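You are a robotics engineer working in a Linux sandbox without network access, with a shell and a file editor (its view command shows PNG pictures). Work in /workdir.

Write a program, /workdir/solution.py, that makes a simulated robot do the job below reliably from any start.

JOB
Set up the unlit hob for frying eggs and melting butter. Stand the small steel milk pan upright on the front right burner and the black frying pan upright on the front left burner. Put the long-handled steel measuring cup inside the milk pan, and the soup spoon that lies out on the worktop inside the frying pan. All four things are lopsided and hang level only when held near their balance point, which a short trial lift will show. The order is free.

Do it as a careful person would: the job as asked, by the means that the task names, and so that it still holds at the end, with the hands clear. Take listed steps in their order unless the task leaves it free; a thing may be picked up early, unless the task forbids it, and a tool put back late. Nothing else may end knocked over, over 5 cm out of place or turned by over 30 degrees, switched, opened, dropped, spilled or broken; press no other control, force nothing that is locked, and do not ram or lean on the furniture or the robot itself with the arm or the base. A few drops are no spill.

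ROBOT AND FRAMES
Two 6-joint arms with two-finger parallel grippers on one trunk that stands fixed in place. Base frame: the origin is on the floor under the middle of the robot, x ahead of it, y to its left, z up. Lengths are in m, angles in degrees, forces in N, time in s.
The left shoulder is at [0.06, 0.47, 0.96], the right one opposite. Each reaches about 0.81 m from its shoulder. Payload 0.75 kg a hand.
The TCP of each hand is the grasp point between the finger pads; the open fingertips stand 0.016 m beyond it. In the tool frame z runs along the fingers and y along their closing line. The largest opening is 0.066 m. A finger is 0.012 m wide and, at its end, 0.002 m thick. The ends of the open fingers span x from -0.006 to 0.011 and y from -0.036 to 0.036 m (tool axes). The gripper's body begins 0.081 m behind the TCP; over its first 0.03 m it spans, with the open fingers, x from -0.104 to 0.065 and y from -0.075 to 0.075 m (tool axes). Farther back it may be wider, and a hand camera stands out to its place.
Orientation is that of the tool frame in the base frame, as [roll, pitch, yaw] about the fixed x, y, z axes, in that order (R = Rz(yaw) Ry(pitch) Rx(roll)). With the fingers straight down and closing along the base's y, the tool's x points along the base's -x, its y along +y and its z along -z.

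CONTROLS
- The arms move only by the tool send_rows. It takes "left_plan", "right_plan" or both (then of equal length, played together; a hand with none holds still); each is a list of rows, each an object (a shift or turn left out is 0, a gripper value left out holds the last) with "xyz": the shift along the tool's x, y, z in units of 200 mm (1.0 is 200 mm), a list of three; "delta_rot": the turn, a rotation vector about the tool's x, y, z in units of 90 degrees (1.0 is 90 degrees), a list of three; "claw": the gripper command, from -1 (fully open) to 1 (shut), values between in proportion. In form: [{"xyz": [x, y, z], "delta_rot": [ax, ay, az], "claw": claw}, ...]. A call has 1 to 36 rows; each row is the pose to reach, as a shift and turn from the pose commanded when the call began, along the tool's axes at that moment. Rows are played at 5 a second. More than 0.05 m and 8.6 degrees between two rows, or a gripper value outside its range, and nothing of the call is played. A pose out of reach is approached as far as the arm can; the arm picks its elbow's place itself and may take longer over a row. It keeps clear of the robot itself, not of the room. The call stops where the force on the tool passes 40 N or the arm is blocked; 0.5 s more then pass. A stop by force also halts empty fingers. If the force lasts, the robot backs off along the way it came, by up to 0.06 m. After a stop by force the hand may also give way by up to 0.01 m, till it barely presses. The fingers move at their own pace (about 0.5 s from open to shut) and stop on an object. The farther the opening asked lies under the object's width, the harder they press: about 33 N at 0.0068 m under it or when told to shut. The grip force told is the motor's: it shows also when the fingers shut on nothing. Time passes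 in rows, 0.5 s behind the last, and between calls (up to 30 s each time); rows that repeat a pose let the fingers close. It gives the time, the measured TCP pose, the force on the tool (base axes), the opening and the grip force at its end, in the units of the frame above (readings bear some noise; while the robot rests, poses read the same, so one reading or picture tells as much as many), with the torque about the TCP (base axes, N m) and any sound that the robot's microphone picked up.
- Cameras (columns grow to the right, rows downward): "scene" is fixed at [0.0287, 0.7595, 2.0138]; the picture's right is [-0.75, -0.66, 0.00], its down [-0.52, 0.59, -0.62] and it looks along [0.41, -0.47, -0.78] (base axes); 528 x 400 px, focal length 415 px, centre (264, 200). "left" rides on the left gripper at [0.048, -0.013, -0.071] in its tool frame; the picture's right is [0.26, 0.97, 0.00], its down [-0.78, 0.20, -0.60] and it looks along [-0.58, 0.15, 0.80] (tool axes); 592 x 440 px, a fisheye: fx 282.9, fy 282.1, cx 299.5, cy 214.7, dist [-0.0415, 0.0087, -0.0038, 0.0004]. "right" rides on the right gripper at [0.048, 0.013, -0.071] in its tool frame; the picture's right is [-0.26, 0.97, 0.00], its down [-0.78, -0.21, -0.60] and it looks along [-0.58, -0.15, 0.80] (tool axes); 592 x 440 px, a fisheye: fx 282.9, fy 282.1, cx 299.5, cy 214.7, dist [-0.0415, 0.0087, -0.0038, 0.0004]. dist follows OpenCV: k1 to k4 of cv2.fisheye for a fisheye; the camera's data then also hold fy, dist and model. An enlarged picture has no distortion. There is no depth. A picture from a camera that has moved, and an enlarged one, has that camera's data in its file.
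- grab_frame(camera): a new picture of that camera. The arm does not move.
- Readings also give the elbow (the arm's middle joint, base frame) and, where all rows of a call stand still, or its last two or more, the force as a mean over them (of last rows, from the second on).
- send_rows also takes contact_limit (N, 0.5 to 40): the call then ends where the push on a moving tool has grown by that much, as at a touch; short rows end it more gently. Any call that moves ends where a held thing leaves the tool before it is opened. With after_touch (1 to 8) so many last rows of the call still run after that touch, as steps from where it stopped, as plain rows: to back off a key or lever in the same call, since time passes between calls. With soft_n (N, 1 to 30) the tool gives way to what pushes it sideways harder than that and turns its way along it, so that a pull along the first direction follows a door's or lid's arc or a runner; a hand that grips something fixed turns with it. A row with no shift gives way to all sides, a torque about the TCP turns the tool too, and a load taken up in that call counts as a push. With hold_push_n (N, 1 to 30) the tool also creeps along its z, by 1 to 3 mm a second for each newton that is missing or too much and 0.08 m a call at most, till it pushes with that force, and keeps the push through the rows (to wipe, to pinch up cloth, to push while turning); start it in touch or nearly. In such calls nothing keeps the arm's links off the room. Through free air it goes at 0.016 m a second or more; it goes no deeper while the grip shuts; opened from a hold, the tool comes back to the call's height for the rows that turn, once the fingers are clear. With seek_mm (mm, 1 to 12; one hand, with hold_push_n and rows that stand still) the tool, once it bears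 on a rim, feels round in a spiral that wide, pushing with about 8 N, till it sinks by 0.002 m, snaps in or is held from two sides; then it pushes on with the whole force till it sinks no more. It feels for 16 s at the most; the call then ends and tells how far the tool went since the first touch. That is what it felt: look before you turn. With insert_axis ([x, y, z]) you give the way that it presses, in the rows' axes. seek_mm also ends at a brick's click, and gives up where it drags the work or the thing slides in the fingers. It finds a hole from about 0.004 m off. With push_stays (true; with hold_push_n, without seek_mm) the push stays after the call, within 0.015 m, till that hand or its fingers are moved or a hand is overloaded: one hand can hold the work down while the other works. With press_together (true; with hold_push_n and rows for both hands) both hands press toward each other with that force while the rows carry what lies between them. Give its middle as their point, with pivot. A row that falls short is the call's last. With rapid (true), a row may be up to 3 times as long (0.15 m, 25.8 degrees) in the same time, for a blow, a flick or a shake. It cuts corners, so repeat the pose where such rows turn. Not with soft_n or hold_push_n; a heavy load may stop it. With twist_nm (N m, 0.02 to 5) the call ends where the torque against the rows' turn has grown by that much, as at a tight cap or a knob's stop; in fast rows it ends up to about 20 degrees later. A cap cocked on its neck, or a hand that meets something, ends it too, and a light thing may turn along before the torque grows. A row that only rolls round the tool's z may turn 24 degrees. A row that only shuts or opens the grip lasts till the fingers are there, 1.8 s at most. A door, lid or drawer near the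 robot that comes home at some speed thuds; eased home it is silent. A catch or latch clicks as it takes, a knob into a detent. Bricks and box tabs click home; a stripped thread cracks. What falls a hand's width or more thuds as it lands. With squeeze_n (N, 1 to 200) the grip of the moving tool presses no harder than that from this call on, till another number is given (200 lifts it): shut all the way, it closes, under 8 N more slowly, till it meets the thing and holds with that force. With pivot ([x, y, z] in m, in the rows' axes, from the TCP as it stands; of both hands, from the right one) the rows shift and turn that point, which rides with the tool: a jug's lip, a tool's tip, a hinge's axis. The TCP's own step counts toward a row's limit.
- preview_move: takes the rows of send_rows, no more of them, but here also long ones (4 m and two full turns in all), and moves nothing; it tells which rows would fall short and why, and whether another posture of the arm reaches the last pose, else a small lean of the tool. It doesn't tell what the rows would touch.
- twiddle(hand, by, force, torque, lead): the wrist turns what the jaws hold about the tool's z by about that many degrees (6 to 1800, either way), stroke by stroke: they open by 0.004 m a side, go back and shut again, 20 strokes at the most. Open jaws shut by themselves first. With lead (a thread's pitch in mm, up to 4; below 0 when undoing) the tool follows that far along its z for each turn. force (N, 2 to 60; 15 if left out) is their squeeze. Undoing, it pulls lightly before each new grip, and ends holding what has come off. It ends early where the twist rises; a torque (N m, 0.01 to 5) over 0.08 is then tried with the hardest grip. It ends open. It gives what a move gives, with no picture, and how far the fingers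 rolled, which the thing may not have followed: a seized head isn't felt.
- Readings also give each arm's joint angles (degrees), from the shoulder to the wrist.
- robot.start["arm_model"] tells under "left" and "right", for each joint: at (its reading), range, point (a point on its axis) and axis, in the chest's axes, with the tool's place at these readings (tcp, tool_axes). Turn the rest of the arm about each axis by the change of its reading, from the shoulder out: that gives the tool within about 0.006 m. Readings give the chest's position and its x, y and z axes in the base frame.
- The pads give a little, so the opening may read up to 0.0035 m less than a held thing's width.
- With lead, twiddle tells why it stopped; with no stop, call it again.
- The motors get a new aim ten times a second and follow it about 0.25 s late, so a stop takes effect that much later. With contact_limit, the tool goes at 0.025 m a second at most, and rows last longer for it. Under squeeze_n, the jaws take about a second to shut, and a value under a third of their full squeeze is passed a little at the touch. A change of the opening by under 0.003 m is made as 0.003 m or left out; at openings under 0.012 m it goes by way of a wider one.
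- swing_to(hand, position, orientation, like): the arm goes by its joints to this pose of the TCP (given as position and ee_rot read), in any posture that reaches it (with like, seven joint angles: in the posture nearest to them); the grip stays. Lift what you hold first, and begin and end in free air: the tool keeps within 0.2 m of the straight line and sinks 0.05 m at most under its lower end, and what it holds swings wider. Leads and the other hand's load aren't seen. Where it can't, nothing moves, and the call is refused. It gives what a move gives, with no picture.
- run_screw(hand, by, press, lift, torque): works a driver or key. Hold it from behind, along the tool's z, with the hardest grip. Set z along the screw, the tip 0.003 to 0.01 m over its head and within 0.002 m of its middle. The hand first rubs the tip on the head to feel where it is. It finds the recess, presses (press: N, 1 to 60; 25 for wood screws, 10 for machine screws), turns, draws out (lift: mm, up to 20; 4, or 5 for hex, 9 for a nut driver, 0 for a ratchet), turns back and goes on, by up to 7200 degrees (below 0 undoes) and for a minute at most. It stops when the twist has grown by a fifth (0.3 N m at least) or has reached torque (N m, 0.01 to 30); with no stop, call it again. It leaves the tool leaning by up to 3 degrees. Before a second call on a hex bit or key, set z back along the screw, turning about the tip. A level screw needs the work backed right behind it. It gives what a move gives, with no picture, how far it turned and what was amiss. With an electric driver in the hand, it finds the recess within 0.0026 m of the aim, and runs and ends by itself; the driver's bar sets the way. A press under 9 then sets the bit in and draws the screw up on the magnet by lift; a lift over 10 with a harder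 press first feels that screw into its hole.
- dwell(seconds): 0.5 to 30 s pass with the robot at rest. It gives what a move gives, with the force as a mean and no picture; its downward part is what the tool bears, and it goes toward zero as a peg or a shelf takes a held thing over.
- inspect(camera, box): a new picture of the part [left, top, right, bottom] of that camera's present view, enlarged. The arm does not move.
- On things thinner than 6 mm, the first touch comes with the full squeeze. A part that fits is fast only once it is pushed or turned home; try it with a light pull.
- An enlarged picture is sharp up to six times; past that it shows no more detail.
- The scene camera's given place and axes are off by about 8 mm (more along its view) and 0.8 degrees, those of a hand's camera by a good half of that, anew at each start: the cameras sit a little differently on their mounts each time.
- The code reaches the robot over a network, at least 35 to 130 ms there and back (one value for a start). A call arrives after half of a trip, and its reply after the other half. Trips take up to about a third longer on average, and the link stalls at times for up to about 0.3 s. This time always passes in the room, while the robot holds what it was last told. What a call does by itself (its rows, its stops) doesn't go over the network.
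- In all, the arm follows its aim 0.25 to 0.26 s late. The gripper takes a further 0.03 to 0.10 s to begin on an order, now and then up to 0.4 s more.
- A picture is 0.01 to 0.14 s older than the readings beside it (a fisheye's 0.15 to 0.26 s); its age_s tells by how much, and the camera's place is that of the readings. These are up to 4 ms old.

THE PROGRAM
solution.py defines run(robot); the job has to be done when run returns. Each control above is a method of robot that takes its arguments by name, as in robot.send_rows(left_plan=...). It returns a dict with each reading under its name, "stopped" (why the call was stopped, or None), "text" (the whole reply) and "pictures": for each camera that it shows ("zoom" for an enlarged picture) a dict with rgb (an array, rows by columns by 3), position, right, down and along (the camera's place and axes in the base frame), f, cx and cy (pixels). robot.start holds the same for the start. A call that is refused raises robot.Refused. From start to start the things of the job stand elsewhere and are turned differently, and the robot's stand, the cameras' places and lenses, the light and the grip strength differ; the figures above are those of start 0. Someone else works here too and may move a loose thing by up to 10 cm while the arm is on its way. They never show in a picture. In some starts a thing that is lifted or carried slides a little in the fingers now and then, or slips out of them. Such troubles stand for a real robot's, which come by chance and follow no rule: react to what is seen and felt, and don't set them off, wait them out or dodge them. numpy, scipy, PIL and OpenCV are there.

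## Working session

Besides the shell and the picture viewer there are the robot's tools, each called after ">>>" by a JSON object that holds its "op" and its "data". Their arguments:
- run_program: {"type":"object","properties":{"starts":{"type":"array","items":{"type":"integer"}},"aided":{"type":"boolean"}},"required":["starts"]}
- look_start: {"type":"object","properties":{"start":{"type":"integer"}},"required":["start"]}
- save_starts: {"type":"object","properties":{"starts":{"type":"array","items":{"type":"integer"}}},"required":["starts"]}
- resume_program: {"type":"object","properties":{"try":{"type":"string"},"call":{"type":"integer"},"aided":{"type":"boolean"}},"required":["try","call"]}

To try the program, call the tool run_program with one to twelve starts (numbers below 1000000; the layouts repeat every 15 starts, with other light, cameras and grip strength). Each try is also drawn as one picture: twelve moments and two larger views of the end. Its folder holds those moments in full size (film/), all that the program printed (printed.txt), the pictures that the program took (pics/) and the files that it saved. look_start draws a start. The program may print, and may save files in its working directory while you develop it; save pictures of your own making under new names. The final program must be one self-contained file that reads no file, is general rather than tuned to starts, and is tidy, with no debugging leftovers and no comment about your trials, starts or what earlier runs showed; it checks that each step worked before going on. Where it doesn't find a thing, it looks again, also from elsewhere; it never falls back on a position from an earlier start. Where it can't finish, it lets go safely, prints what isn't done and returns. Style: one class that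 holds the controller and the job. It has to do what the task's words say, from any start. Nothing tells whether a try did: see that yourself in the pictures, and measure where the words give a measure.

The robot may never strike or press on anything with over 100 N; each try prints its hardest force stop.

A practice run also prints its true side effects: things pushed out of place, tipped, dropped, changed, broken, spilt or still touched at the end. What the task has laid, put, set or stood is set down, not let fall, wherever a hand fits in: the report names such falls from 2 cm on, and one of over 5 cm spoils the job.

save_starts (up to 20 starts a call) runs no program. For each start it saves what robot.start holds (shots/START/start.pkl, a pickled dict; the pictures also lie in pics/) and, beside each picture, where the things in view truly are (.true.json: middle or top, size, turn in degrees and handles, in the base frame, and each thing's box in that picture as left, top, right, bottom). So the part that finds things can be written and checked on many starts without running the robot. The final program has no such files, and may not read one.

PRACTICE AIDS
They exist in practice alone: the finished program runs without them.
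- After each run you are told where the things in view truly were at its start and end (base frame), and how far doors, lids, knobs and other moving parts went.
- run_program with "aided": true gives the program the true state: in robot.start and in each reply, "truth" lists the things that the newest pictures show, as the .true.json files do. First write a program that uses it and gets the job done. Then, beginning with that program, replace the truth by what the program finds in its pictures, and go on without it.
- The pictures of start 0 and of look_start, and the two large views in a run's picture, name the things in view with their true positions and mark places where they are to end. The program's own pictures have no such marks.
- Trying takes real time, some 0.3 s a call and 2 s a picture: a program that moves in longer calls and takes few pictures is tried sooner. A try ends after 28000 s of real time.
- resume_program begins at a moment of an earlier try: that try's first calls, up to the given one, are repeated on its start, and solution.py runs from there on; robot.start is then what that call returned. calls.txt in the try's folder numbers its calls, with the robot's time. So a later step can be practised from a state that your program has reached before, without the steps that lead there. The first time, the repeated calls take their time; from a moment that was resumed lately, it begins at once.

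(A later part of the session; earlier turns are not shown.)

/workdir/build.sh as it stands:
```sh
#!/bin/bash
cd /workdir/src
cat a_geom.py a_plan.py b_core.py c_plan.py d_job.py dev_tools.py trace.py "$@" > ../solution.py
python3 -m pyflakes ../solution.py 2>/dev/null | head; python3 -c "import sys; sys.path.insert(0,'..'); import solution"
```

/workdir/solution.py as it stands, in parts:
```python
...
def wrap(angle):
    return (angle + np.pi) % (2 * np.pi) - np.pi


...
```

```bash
                return None
            _, inliers = cv2.estimateAffine2D(1000 * seen[:, :2], 1000 * mapped[:, :2],
                                              ransacReprojThreshold=4, maxIters=5000)
            agree, pixels = inliers.ravel() > 0, project(guess, seen)
            best = least_squares(misfit, best).x
        good = np.linalg.norm(errors(best), axis=1) < 1.0
        return nudge(view.pose, best * slack) if good.sum() >= 40 and good.mean() > 0.7 else None

'''+s[e:]
open('src/b_core.py','w').write(s)
sub(b,'''view = SimpleNamespace(**{**vars(view), "clear": view.clear.copy()})''','''view = copy_view(view, clear=view.clear.copy())''')
sub(g,'''    corrected = SimpleNamespace(**{**vars(view), "pose": camera})
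    return edge_support(corrected, outline, hob)[0].mean(), camera, hob
''','''    return edge_support(copy_view(view, pose=camera), outline, hob)[0].mean(), camera, hob
''')
sub(g,'''def project(view, points, pose=None):
''','''def copy_view(view, **changes):
    return SimpleNamespace(**{**vars(view), **changes})


def project(view, points, pose=None):
''')
sub(g,'from types import SimpleNamespace\n','from itertools import product\nfrom types import SimpleNamespace\n')
sub(b,'''        view.clear[np.hypot(columns - view.centre[0], rows - view.centre[1]) > 0.98 * view.focal[0]] = 0
''','''        off_centre = np.hypot(columns - view.centre[0], rows - view.centre[1])
        view.clear[off_centre > 0.98 * view.focal[0]] = 0
''')
s=open('src/b_core.py').read(); a=s.index('    def fit_arm('); e=s.index('    def follow(')
s=s[:a]+'''    def fit_arm(self, hand):
        """Fits an arm's errors to all the places at which its camera has located itself."""
        slack = np.r_[[np.radians(2.0)] * 6, [0.005] * 3, [np.radians(0.5)] * 3, 0.01, 0.01, 0.002]
        noise = np.r_[[0.0007] * 3, [np.radians(0.15)] * 3]
        rows = np.vstack([model * slack / noise[:, None] for model, _ in self.fixes[hand]])
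        wanted = np.concatenate([error / noise for _, error in self.fixes[hand]])
        start = np.linalg.solve(rows.T @ rows + np.eye(len(slack)), rows.T @ wanted)
        best = least_squares(lambda trial: np.r_[soften(rows @ trial - wanted, 4.0), trial], start)
        self.arm_error[hand] = best.x * slack

    # ------------------------------------------------------------ moving

    def swing(self, hand, pose):
        """A free move by the joints, for an empty hand high up; if it is refused, the hand stays."""
        angles = Rotation.from_matrix(pose[:3, :3]).as_euler("xyz", degrees=True)
        try:
            self.reading = self.robot.swing_to(hand=hand, position=pose[:3, 3].tolist(),
                                               orientation=angles.tolist(), like=EASY_POSTURE)
        except self.robot.Refused:
            return
        self.aim[hand] = self.read_pose(hand) if self.reading["stopped"] else pose

    def play(self, hand, poses):
        """Plays poses to aim at as rows; returns why the arm was stopped, or None."""
        for first in range(0, len(poses), 36):
            batch, back = poses[first:first + 36], np.linalg.inv(self.aim[hand])
            steps = [gap(np.eye(4), back @ pose) / ROW_UNITS for pose in batch]
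            rows = [{"xyz": step[:3].tolist(), "delta_rot": step[3:].tolist()} for step in steps]
            self.reading = self.robot.send_rows(**{hand + "_plan": rows})
            if self.reading["stopped"]:
                self.aim[hand] = self.read_pose(hand)
                return self.reading["stopped"]
            self.aim[hand] = batch[-1]
        return None

    def trace(self, hand, aims, speed):
        """Leads the aim through these poses, easing in and out; `speed` is the mean, in m/s."""
        aims = [self.aim[hand], *aims]
        marks = np.r_[0, np.cumsum(step_lengths(aims, 0.3) + 1e-9)]
        count = int(ROW_RATE * marks[-1] / speed) + 1
        eased = (1 - np.cos(np.pi * np.arange(1, count + 1) / count)) / 2
        poses = []
        for place in np.interp(marks[-1] * eased, marks, np.arange(len(marks))):
            k = min(int(place), len(aims) - 2)
            poses.append(nudge(aims[k], (place - k) * gap(aims[k], aims[k + 1])))
        return self.play(hand, poses)

'''+s[e:]
open('src/b_core.py','w').write(s)
sub(g,'''FINGERTIP = 0.016 ''','''EASY_POSTURE = [0, 0, 0, 90, 0, 90, 0]           # joint angles with the elbow up
ROW_UNITS = np.r_[[0.2] * 3, [np.pi / 2] * 3]    # of a row's shift and turn
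ROW_RATE = 5              # rows a second
FINGERTIP = 0.016 ''')
sub(b,'''"""Moves the hand by a small step; a joint that turns back is first led through its friction."""''','''"""Moves the hand a small step; a joint that turns back is first led through its friction."""''')
sub(b,'''        extra = (self.idle_lead[hand] + FRICTION * np.sign(wanted) - lead) * (np.abs(wanted) > np.radians(0.2))
        ready = nudge(self.aim[hand], joints @ extra)
''','''        extra = self.idle_lead[hand] + FRICTION * np.sign(wanted) - lead
        ready = nudge(self.aim[hand], joints @ (extra * (np.abs(wanted) > np.radians(0.2))))
''')
sub(b,'for attempt in range(6):','for _ in range(6):')
# ---------------- c_plan
c='c_plan'
sub(c,'''            (x, y), yaws = -0.012 * unit(grasp.contact[:2]) * (grasp.contact[0] < 0.08), range(45, 316, 15)
''','''            aside = 0.012 if grasp.contact[0] < 0.08 else 0.0
            (x, y), yaws = -aside * unit(grasp.contact[:2]), range(45, 316, 15)
''')
sub(c,'"""A low way from start to end: the straight line, raised where points would come too near."""','"""A low way from start to end: the straight line, raised where points come too near."""')
sub(c,'''        step = gap(start, end)
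        line = glide(start, end, spin, int(max(np.linalg.norm(step[:2]) / 0.02, abs(spin) / 0.1)) + 3)
''','''        distance = np.linalg.norm(gap(start, end)[:2])
        line = glide(start, end, spin, int(max(distance / 0.02, abs(spin) / 0.1)) + 3)
''')
sub(c,'''        heights = np.minimum(np.maximum.accumulate(heights), np.maximum.accumulate(heights[::-1])[::-1])
        line[:, 2, 3] = heights
''','''        rising, falling = np.maximum.accumulate(heights), np.maximum.accumulate(heights[::-1])[::-1]
        line[:, 2, 3] = np.minimum(rising, falling)
''')
sub(c,'''        points[..., 2] = np.maximum(points[..., 2], pose[2, 3] + 0.02)    # what it stands on is no obstacle
''','''        # What the thing stands on is no obstacle.
        points[..., 2] = np.maximum(points[..., 2], pose[2, 3] + 0.02)
''')
sub(c,'"""Every grasp with every goal and way round that the arm can reach, each with a rough cost."""','"""Every grasp that the arm can reach, with every goal and way round and a rough cost."""')
sub(c,'''            base = grasp.cost + 10 * grasp.lever + self.tightness(start, grasp, grasp.opening, [name])
''','''            base = grasp.cost + 10 * grasp.lever
            base += self.tightness(start, grasp, grasp.opening, [name])
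''')
sub(c,'''                    yield SimpleNamespace(grasp=grasp, goal=goal, spin=spin,
                                          cost=base + cost + strain_cost(hand, poses) + 0.15 * abs(spin))
''','''                    total = base + cost + strain_cost(hand, poses) + 0.15 * abs(spin)
                    yield SimpleNamespace(grasp=grasp, goal=goal, spin=spin, cost=total)
''')
sub(c,'''            way = self.route(raised(self.things[name], 0.02), raised(goal, hop), option.spin, points, cargo)
''','''            way = self.route(start, raised(goal, hop), option.spin, points, cargo)
''')
sub(c,'''        best, limit, hop, cargo = None, MOST_COST, hop_height(name), self.cargo(name)
''','''        start, hop, cargo = raised(self.things[name], 0.02), hop_height(name), self.cargo(name)
        best, limit = None, MOST_COST
''')
E
cat > src/d_job.py <<'E'

    # ------------------------------------------------------------ looking for things

    def middle(self, name):
        """The middle of a thing with its handle, where it was last seen."""
        shape = SHAPES[name]
        return apply(self.things[name], ((shape["handle"][-1][0] - shape["rim"][0]) / 2, 0, 0))

    def note(self, name, pose):
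        self.things[name] = pose
        self.in_doubt.discard(name)

    def over_supports(self, pose):
        x, y, _ = apply(np.linalg.inv(self.hob), pose[:3, 3])
        front, back, right, left, _ = SUPPORTS
        return front < x < back and right < y < left

    def close_up(self, name, margin=0.02):
        points = apply(self.things[name], thing_points(SHAPES[name]))
        return self.scene_close_up(np.vstack([points + shift for shift in circle(margin, 0, 4)]))

    def survey(self, hand):
        """Pictures of the hand's side of the worktop, from postures that also calibrate its arm."""
        side, front, views = SIDE[hand], self.hob[0, 3] + COUNTER_FRONT, []
        self.rise(hand)
        for x, y, z, yaw, lean in SURVEY:
            self.swing(hand, hand_pose((front + x, side * y, z), side * yaw, lean))
            views.append(self.hand_view(hand, calibrate=True))
        return views

    def look_around(self, hand, spot):
        """Two pictures of a spot from different sides."""
        away = spot - SHOULDER[hand]
        distance, views = np.hypot(*away[:2]), []
        lean = np.interp(distance, (0.5, 0.62), (0, 20))
        for aside in (-0.5, 0.5):
            facing = np.arctan2(away[1], away[0]) + aside
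            x, y, _ = spot - np.clip(distance - 0.25, 0.03, 0.12) * heading(facing)
            self.travel(hand, hand_pose((x, y, WORKTOP + 0.2), np.degrees(facing), lean))
            views.append(self.hand_view(hand, calibrate=True))
        return views

    def search(self, name, views, low, high, fallen=False):
        """Looks for a thing between two corners and keeps its pose; tells if it is there.

        One that may have fallen is also looked for in its pan, and leaning on the hob.
        """
        model = views, SHAPES[name], self.outlines[name]
        fits = [(score, pose) for level in (WORKTOP, GRATE)
                for score, pose in search_outline(*model, low, high, [make_pose(level * UP)])
                if self.over_supports(pose) == (level == GRATE)]
        if fallen and HOLDER.get(name) in self.things:
            pan = self.things[HOLDER[name]][:3, 3]
            (radius, floor), (height, pitch) = SHAPES[HOLDER[name]]["floor"], IN_PAN[name]
            plane = make_pose((pan[2] + floor + height) * UP)
            fits += search_outline(*model, pan[:2] - radius, pan[:2] + radius, [plane], pitch)
        if fallen and all(score < CERTAIN for score, _ in fits):
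            planes = list(leaning_planes(self.hob, SIDE[HAND[name]]))
            fits += [(score, pose) for score, pose in search_outline(*model, low, high, planes)
                     if apply(pose, thing_points(SHAPES[name]))[:, 2].min() > WORKTOP - 0.01]
        score, pose = max(fits, key=lambda fit: fit[0], default=(0.0, None))
        if score >= FOUND:
            self.note(name, pose)
        return score >= FOUND

    def search_side(self, name, views):
        """Looks for a thing from the hob's middle to the end of its hand's reach."""
        x, y = self.hob[:2, 3]
        right, left = sorted((y, SIDE[HAND[name]] * 1.05))
        return self.search(name, views, np.r_[x + COUNTER_FRONT, right], np.r_[x + 0.25, left])

    def look_for(self, name):
        """Finds a thing again: near its last place, or else anywhere on its side."""
        hand = HAND[name]
        self.grip(hand, FULL_OPENING)
        if name in self.things:
            spot = self.things[name][:2, 3]
            views = self.look_around(hand, self.middle(name)) + self.close_up(name, 0.12)
            if self.search(name, views, spot - 0.15, spot + 0.15, True):
                return True
        views = self.survey(hand)
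        self.park(hand)
        return self.search_side(name, views + [self.scene_mosaic()])

    def track(self, name, views, guess, slack):
        """Refits a thing close to a guess of its pose; tells if it is there."""
        pose = fit_outline(views, self.outlines[name], guess, slack)
        there = visible_score(views, self.outlines[name], pose) >= TRACKED
        if there:
            self.note(name, pose)
        return there

    def glance(self, name, margin=0.02):
        """A thing from the scene camera and from close by, where its edges may lie farther off."""
        view = self.hand_view(HAND[name])
        view.edges = [blur(part, 2.0) for part in edge_field(view.grey, 1.5)]
        return [view] + self.close_up(name, margin)

    def confirm(self, name, views):
        """Measures a thing where it was set down; it stays in doubt if it isn't seen there."""
        self.in_doubt.add(name)
        if name in HOLDER:
            return self.track(name, views, self.things[name], LEANING)
        spot = self.things[name][:2, 3]
        return self.search(name, views, spot - 0.03, spot + 0.03)

    def stands_still(self, name):
        """Tells if a pan is where it was, or at least isn't seen anywhere else near by."""
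        before, views = self.things[name], self.glance(name, 0.1)
        if visible_score(views, self.outlines[name], before) < FOUND:
            self.search(name, views, before[:2, 3] - 0.12, before[:2, 3] + 0.12)
        if np.linalg.norm(gap(before, self.things[name])[:3]) > 0.012:
            self.in_doubt.add(name)
        return name not in self.in_doubt

    # ------------------------------------------------------------ handling

    def travel(self, hand, target):
        """Takes the empty hand to a pose, over whatever is in the way."""
        if self.true_pose(hand)[0, 3] < 0.15:
            self.swing(hand, hand_pose((0.30, SIDE[hand] * 0.42, 1.14)))
        start, points = self.true_pose(hand), hand_points(self.opening(hand))
        spin = min(spins_between(start, target), key=lambda spin: 0.01 * abs(spin)
                   + arm_strain(hand, glide(start, target, spin, 40)).max())
        way = self.route(start, target, spin, points, (), np.r_[HOB_BLOCKS, BACK_BLOCKS], 0.025)
        return self.follow(hand, [*way, target], 0.14)

    def rise(self, hand):
        """Takes the empty hand up and toward its shoulder, from where it can swing freely."""
        pose = self.true_pose(hand)
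        if pose[2, 3] < WORKTOP + 0.2 or pose[0, 3] > 0.45:
            away = pose[:3, 3] - SHOULDER[hand]
            facing = np.arctan2(away[1], away[0])
            position = SHOULDER[hand] + 0.32 * heading(facing) + 0.18 * UP
            self.travel(hand, hand_pose(position, np.degrees(facing)))

    def reach(self, name, grasp):
        """Brings the open fingers round a thing; tells if it was still there to be gripped."""
        hand, planned = HAND[name], self.things[name]
        self.grip(hand, grasp.opening)
        if self.travel(hand, backed(planned @ grasp.pose, STAND_OFF)):
            return False
        for distances in ((STAND_OFF,), (0.04, 0.012)):
            gripping = self.things[name] @ grasp.pose
            if any(self.move(hand, backed(gripping, distance)) for distance in distances):
                return False
            if not self.track(name, self.glance(name), planned, RELATIVE):
                return False
        return not self.move(hand, self.things[name] @ grasp.pose, 0.002)

    def holds(self):
        """Tells by the fingers' opening if the load is between them."""
        return 0.0006 < self.opening(HAND[self.load.name]) < self.load.grasp.width + 0.008

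    def measure_load(self):
        """Refits the load in the fingers, where it may have turned or slid; tells if it is seen."""
        load, hand = self.load, self.true_pose(HAND[self.load.name])
        self.things[load.name] = hand @ load.held
        if load.name == "soup spoon":    # too slender to be measured between the fingers
            return False
        score, pose, shifted = fit_hanging(self.glance(load.name), self.outlines[load.name],
                                           hand, load.seat, load.score == 0)
        if score < max(TRACKED, 0.5 * load.score):
            return False
        self.things[load.name], load.held, load.score = pose, np.linalg.inv(hand) @ pose, score
        if shifted:
            load.seat = load.held
        return True

    def droop(self):
        """The turn of the load in the fingers since it was gripped, about the tool's axes."""
        return gap(self.load.gripped, self.load.held)[3:]

    def firmly_held(self):
        """Tells if the load is still deep in the fingers and hangs nearly level."""
        load = self.load
        if not self.holds() or (not self.measure_load() and load.name not in HOLDER):
            return False
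        slide = apply(load.held - load.gripped, load.grasp.contact)[2]
        return slide < 0.012 and np.linalg.norm(self.droop()) < load.leeway

    def over_bare_worktop(self):
        """Tells if the load could be set straight down where it hangs."""
        thing, points = self.things[self.load.name], thing_points(SHAPES[self.load.name])
        below = level_pose(*thing[:2, 3], WORKTOP, yaw_of(thing))
        return self.clearance(apply(below, points), self.load.cargo) > 0

    def hand_on_load(self):
        """The hand's pose in an upright frame under the load's rim, at its lowest point.

        The hand turns to set a drooping load level, but by LEVELLING at most.
        """
        droop, shape = self.droop(), SHAPES[self.load.name]
        rest = max(np.linalg.norm(droop) - LEVELLING, 0)
        hand = np.linalg.inv(nudge(self.load.held, np.r_[0, 0, 0, -rest * unit(droop)]))
        x, y, _ = apply(hand @ self.load.held, shape["rim"][1] * UP)
        lowest = apply(hand @ self.load.held, thing_points(shape))[:, 2].min()
        return make_pose((-x, -y, -lowest)) @ hand

    def lift(self, name, grasp):
        """Grips a thing and makes a short trial lift; tells if it hangs level in the fingers."""
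        hand, origin = HAND[name], self.things[name]
        held = np.linalg.inv(self.true_pose(hand)) @ origin
        # Its pose in the hand: as gripped, as it sat after its last slip, and as it is held now.
        self.load = SimpleNamespace(name=name, grasp=grasp, origin=origin, cargo=self.cargo(name),
                                    gripped=held, seat=held, held=held,
                                    score=0, leeway=np.radians(15))
        self.grip(hand, 0, rows=4)
        height = self.true_pose(hand)[2, 3] + TRIAL_LIFT
        for _ in range(4):
            missing = height - self.true_pose(hand)[2, 3]
            if not self.holds():
                return False
            if missing > 0.004 and self.correct(hand, np.r_[missing * UP, 0, 0, 0]):
                return False
        return self.firmly_held()

    def carry(self, goal, hop, spin):
        """Carries the load low and level to `hop` above a goal, leg by leg; tells if it got there.

        If the load shifts in the fingers, it stops short, but only where it can be set down.
        """
        name, hand = self.load.name, HAND[self.load.name]
        if name in HOLDER:
            self.load.leeway = np.radians(60)
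        now = self.true_pose(hand) @ np.linalg.inv(self.hand_on_load())
        start, end = level_pose(*now[:3, 3], yaw_of(now)), raised(goal, hop)
        spin = min(spins_between(start, end), key=lambda way_round: abs(way_round - spin))
        points = np.r_[thing_points(SHAPES[name]),
                       apply(self.hand_on_load(), hand_points(self.opening(hand)))]
        way = self.route(start, end, spin, points, self.load.cargo)
        for leg in legs_of(np.concatenate([[now], way, [end]])):
            if self.follow(hand, leg @ self.hand_on_load(), 0.08):
                return False
            if not self.firmly_held() and (self.over_bare_worktop() or not self.holds()):
                return False
        return True

    def lower(self, bottom):
        """Lowers the hand to a pose, or till its load stands; gives the height that is left.

        A standing load shows in steps that the hand doesn't follow. So does the joints' friction,
        which is why it takes more of them the higher the hand still is.
        """
        hand, unfollowed = HAND[self.load.name], 0.0
        height = self.true_pose(hand)[2, 3] - bottom[2, 3]
        for _ in range(24):
            if height < 0.0015 or unfollowed > 0.008 + min(height, 0.025) or not self.holds():
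                break
            error = gap(self.true_pose(hand), bottom)
            step = min(np.clip(height / 2, 0.005, 0.015), height)
            stopped = self.correct(hand, np.r_[0.6 * error[:2], -step, 0.5 * error[3:]])
            sunk = height - (self.true_pose(hand)[2, 3] - bottom[2, 3])
            height -= sunk
            unfollowed = 0.0 if sunk > 0.6 * step else unfollowed + step - sunk
            if stopped:
                break
        self.things[self.load.name] = self.true_pose(hand) @ self.load.held
        return height

    def set_down(self, goal):
        """Lowers the load onto its goal; tells if it can be let go there."""
        name, hand = self.load.name, HAND[self.load.name]
        goal = raised(goal, -0.001 if name in HOLDER else -0.003)
        bottom = goal @ self.hand_on_load()
        above = raised(bottom, max(self.true_pose(hand)[2, 3] - bottom[2, 3], 0))
        if self.move(hand, above, 0.004) or (self.lower(bottom) > 0.014 and name in HOLDER):
            return False
        if np.linalg.norm(self.droop()) > LEVELLING:
            # It stands on one edge by now, and rights itself in the fingers as the hand sinks on.
            self.load.held = self.load.gripped
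            self.lower(goal @ self.hand_on_load())
        return self.holds()

    def give_up_load(self):
        """Sets the load down at once; a small thing is first taken back to where there is room."""
        if self.load.name in HOLDER and self.holds() and not self.over_bare_worktop():
            self.carry(self.load.origin, TRIAL_LIFT, 0.0)
        hand = self.true_pose(HAND[self.load.name])
        thing = hand @ self.load.held
        level = GRATE if self.over_supports(thing) else WORKTOP
        self.lower(raised(hand, level - 0.003 - thing[2, 3]))

    def let_go(self, hand, opening):
        """Opens the fingers and draws them back along themselves."""
        self.load = None
        self.grip(hand, opening, rows=3)
        pose = self.true_pose(hand)
        self.follow(hand, [pose, backed(pose, STAND_OFF)], 0.06)

    # ------------------------------------------------------------ the job

    def in_place(self, name):
        """Tells if a pan was last seen upright on its burner, or a small thing inside its pan."""
        holder = HOLDER.get(name)
        if name in self.in_doubt or holder in self.in_doubt:
            return False
        pose = self.things[name]
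        if holder is None:
            offset = pose[:3, 3] - self.burner(HAND[name])[:3, 3]
            return np.linalg.norm(offset) < 0.02 and tilt_of(pose) < 6
        middle = self.middle(name) if name == "soup spoon" else pose[:3, 3]
        x, y, z = apply(np.linalg.inv(self.things[holder]), middle)
        inside = np.hypot(x, y) < 0.45 * SHAPES[holder]["floor"][0] and z < 0.025
        return inside and tilt_of(pose) < 25

    def try_to_place(self, name):
        """One go at taking a thing to its goal; unless it is then seen there, it is in doubt."""
        hand, cargo, plan = HAND[name], self.cargo(name), self.plan(name)
        placed = False
        if plan is not None:
            placed = (self.reach(name, plan.grasp) and self.lift(name, plan.grasp)
                      and self.carry(plan.goal, hop_height(name), plan.spin)
                      and (name not in HOLDER or self.stands_still(HOLDER[name]))
                      and self.set_down(plan.goal))
            if self.load and not placed:
                self.give_up_load()
                # The next go prefers another grasp, nearer to the balance point.
                for grasp in self.grasps[name]:
                    grasp.cost += 5 * grasp.lever + 0.1 * (grasp is plan.grasp)
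            self.let_go(hand, plan.grasp.release if placed else plan.grasp.opening)
        self.in_doubt.update(cargo)
        return placed and self.confirm(name, self.glance(name))

    def serve(self, hand):
        """Puts the pan of this side on its burner, and then the small thing into it."""
        names, lost = things_of(hand), set()
        for _ in range(8):
            for name in names:
                if name in self.in_doubt - lost and not self.look_for(name):
                    lost.add(name)
            waiting = [name for name in names if not self.in_place(name)]
            if not waiting or waiting[0] in lost:
                break
            self.try_to_place(waiting[0])
        self.rise(hand)
        self.park(hand)

    def look_at_hob(self):
        """Finds the hob and maps the worktop; gives the scene picture, or None without a hob."""
        for turned_out in (False, True, False):
            for hand, side in SIDE.items():
                if turned_out:
                    self.swing(hand, hand_pose((0.24, side * 0.70, 1.14)))
                else:
                    self.park(hand)
            scene = self.scene_mosaic()
            if self.find_hob(scene):
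                self.map_worktop(scene)
                return scene
        return None

    def set_up_hob(self):
        """Serves both sides, then checks all four things and puts right what is amiss."""
        scene = self.look_at_hob()
        if scene is None:
            print("The hob wasn't found.")
            return
        for hand in SIDE:
            views = self.survey(hand) + [scene]
            for name in things_of(hand):
                self.search_side(name, views)
            self.serve(hand)
        for _ in range(2):
            for name in [name for name in HAND if self.in_place(name)]:
                self.confirm(name, self.close_up(name))
            hands = [hand for hand in SIDE if not all(map(self.in_place, things_of(hand)))]
            if not hands:
                break
            for hand in hands:
                self.serve(hand)

    def run(self):
        try:
            self.set_up_hob()
        except self.robot.Refused as refusal:
            print("A call was refused:", refusal)
            if self.load:
                self.in_doubt.add(self.load.name)
                self.give_up_load()
                self.let_go(HAND[self.load.name], self.load.grasp.opening)
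        for name in HAND:
            if not self.in_place(name):
                print("Not done: the", name, "isn't seen in its place.")
E
python3 - <<'E'
def sub(path, old, new):
    path='/workdir/src/'+path+'.py'; s=open(path).read(); assert s.count(old)==1,(path,old,s.count(old)); open(path,'w').write(s.replace(old,new))
sub('a_geom','''FOUND = 0.42              # the least score of a thing that may be anywhere
TRACKED = 0.25            # and of one that is expected right there
''','''# Scores of an outline on the pictures' edges.
TRACKED = 0.25            # enough for a thing that is expected right there
FOUND = 0.42              # enough for one that may be anywhere
CERTAIN = 0.55            # no other pose needs to be tried
''')
sub('a_geom','if best[0] > 0.55 and','if best[0] > CERTAIN and')
sub('a_plan','''STAND_OFF = 0.065 ''','''# From where a hand looks over its side: x from the worktop's edge, y, z, yaw and lean.
SURVEY = ((0.0, 0.42, 1.14, 0, 0), (0.0, 0.70, 1.14, 0, 0), (0.11, 0.72, 1.11, -80, 0),
          (0.16, 0.60, 1.10, 0, 30), (0.14, 0.45, 1.12, 80, 15))

STAND_OFF = 0.065 ''')
E
printf '\n\ndef run(robot):\n    HobJob(robot).run()\n' > src/e_run.py
cat > final.sh <<'E'
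#!/bin/bash
cd /workdir/src; cat a_geom.py a_plan.py b_core.py c_plan.py d_job.py e_run.py > ../solution.py; cd ..; python3 -c "import solution"; md5sum solution.py
E
chmod +x final.sh; ./final.sh; awk 'length>100{print NR": "$0}' solution.py; wc -l solution.py; grep -n "wrap(\|RELATIVE\|FLOOR\b" solution.py
```

```text
97f79d03e0c0262d47989b3ded15954d  solution.py
931:         """A free move by the joints, for an empty hand high up; if it is refused, the hand stays."""
972:         """Moves the hand a small step; a joint that turns back is first led through its friction."""
1480 solution.py
60:RIM, FLOOR, HANDLE = 0, 1, 2
68:RELATIVE = (0.01, 0.01, 0.001, 1e-6, 1e-6, 0.1)
141:def wrap(angle):
273:    for part, ring, count in ((RIM, shape["rim"], 72), (FLOOR, shape["floor"], 36)):
322:        seen &= inside | (outline.part != FLOOR)
1239:            if not self.track(name, self.glance(name), planned, RELATIVE):
```

```bash
cd /workdir; python3 - <<'E'
def sub(path, old, new):
    path='/workdir/src/'+path+'.py'; s=open(path).read(); assert s.count(old)==1,(path,old,s.count(old)); open(path,'w').write(s.replace(old,new))
sub('b_core','for an empty hand high up; if it is refused, the hand stays.','for an empty hand high up; if refused, the hand stays.')
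sub('b_core','Moves the hand a small step; a joint that turns back is first led through its friction.','Moves the hand a little; a joint that turns back is first led through its friction.')
w='''def wrap(angle):
    return (angle + np.pi) % (2 * np.pi) - np.pi


'''
sub('a_geom',w,'')
open('/workdir/src/dev_tools.py','a').write(w.rstrip()+'\n')
E
./final.sh; python3 - <<'E'
import ast,re
s=open('/workdir/solution.py').read(); t=ast.parse(s)
names=[n.name for n in ast.walk(t) if isinstance(n,ast.FunctionDef)]+[x.id for n in t.body if isinstance(n,ast.Assign) for y in n.targets for x in ast.walk(y) if isinstance(x,ast.Name)]+[a.asname or a.name for n in t.body if isinstance(n,(ast.Import,ast.ImportFrom)) for a in n.names]
print('unused',[n for n in names if len(re.findall(r'\b'+n+r'\b',s))<2])
for f in ast.walk(t):
    if isinstance(f,ast.FunctionDef):
        st={n.id for n in ast.walk(f) if isinstance(n,ast.Name) and isinstance(n.ctx,ast.Store)}|{a.arg for a in f.args.args}; ld={n.id for n in ast.walk(f) if isinstance(n,ast.Name) and isinstance(n.ctx,ast.Load)}
        if st-ld-{'_','self'}: print(f.name,st-ld-{'_'})
import builtins,sys; sys.path.insert(0,'/workdir'); import solution
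allst={n.id for n in ast.walk(t) if isinstance(n,ast.Name) and isinstance(n.ctx,ast.Store)}|{a.arg for a in ast.walk(t) if isinstance(a,ast.arg)}|set(names)
print('undefined',{n.id for n in ast.walk(t) if isinstance(n,ast.Name) and isinstance(n.ctx,ast.Load)}-allst-set(dir(builtins))-set(dir(solution)))
E
./build.sh; cd dev; python3 t4.py > /tmp/new_plan.txt; sed 's#/workdir/src/#/workdir/old/src_013/#g' rp.py > /tmp/rp_old.py; mkdir -p /tmp/oldt; cp /tmp/rp_old.py /tmp/oldt/rp.py; cp t4.py /tmp/oldt/; (cd /tmp/oldt; python3 t4.py > /tmp/old_plan.txt); diff <(sed 's/ [0-9.]*s$//' /tmp/old_plan.txt) <(sed 's/ [0-9.]*s$//' /tmp/new_plan.txt) && echo same plans
```

```text
dd1b4bf8bfa5602975073ef955d9cabc  solution.py
unused ['__init__']
undefined {'refusal'}
same plans
```

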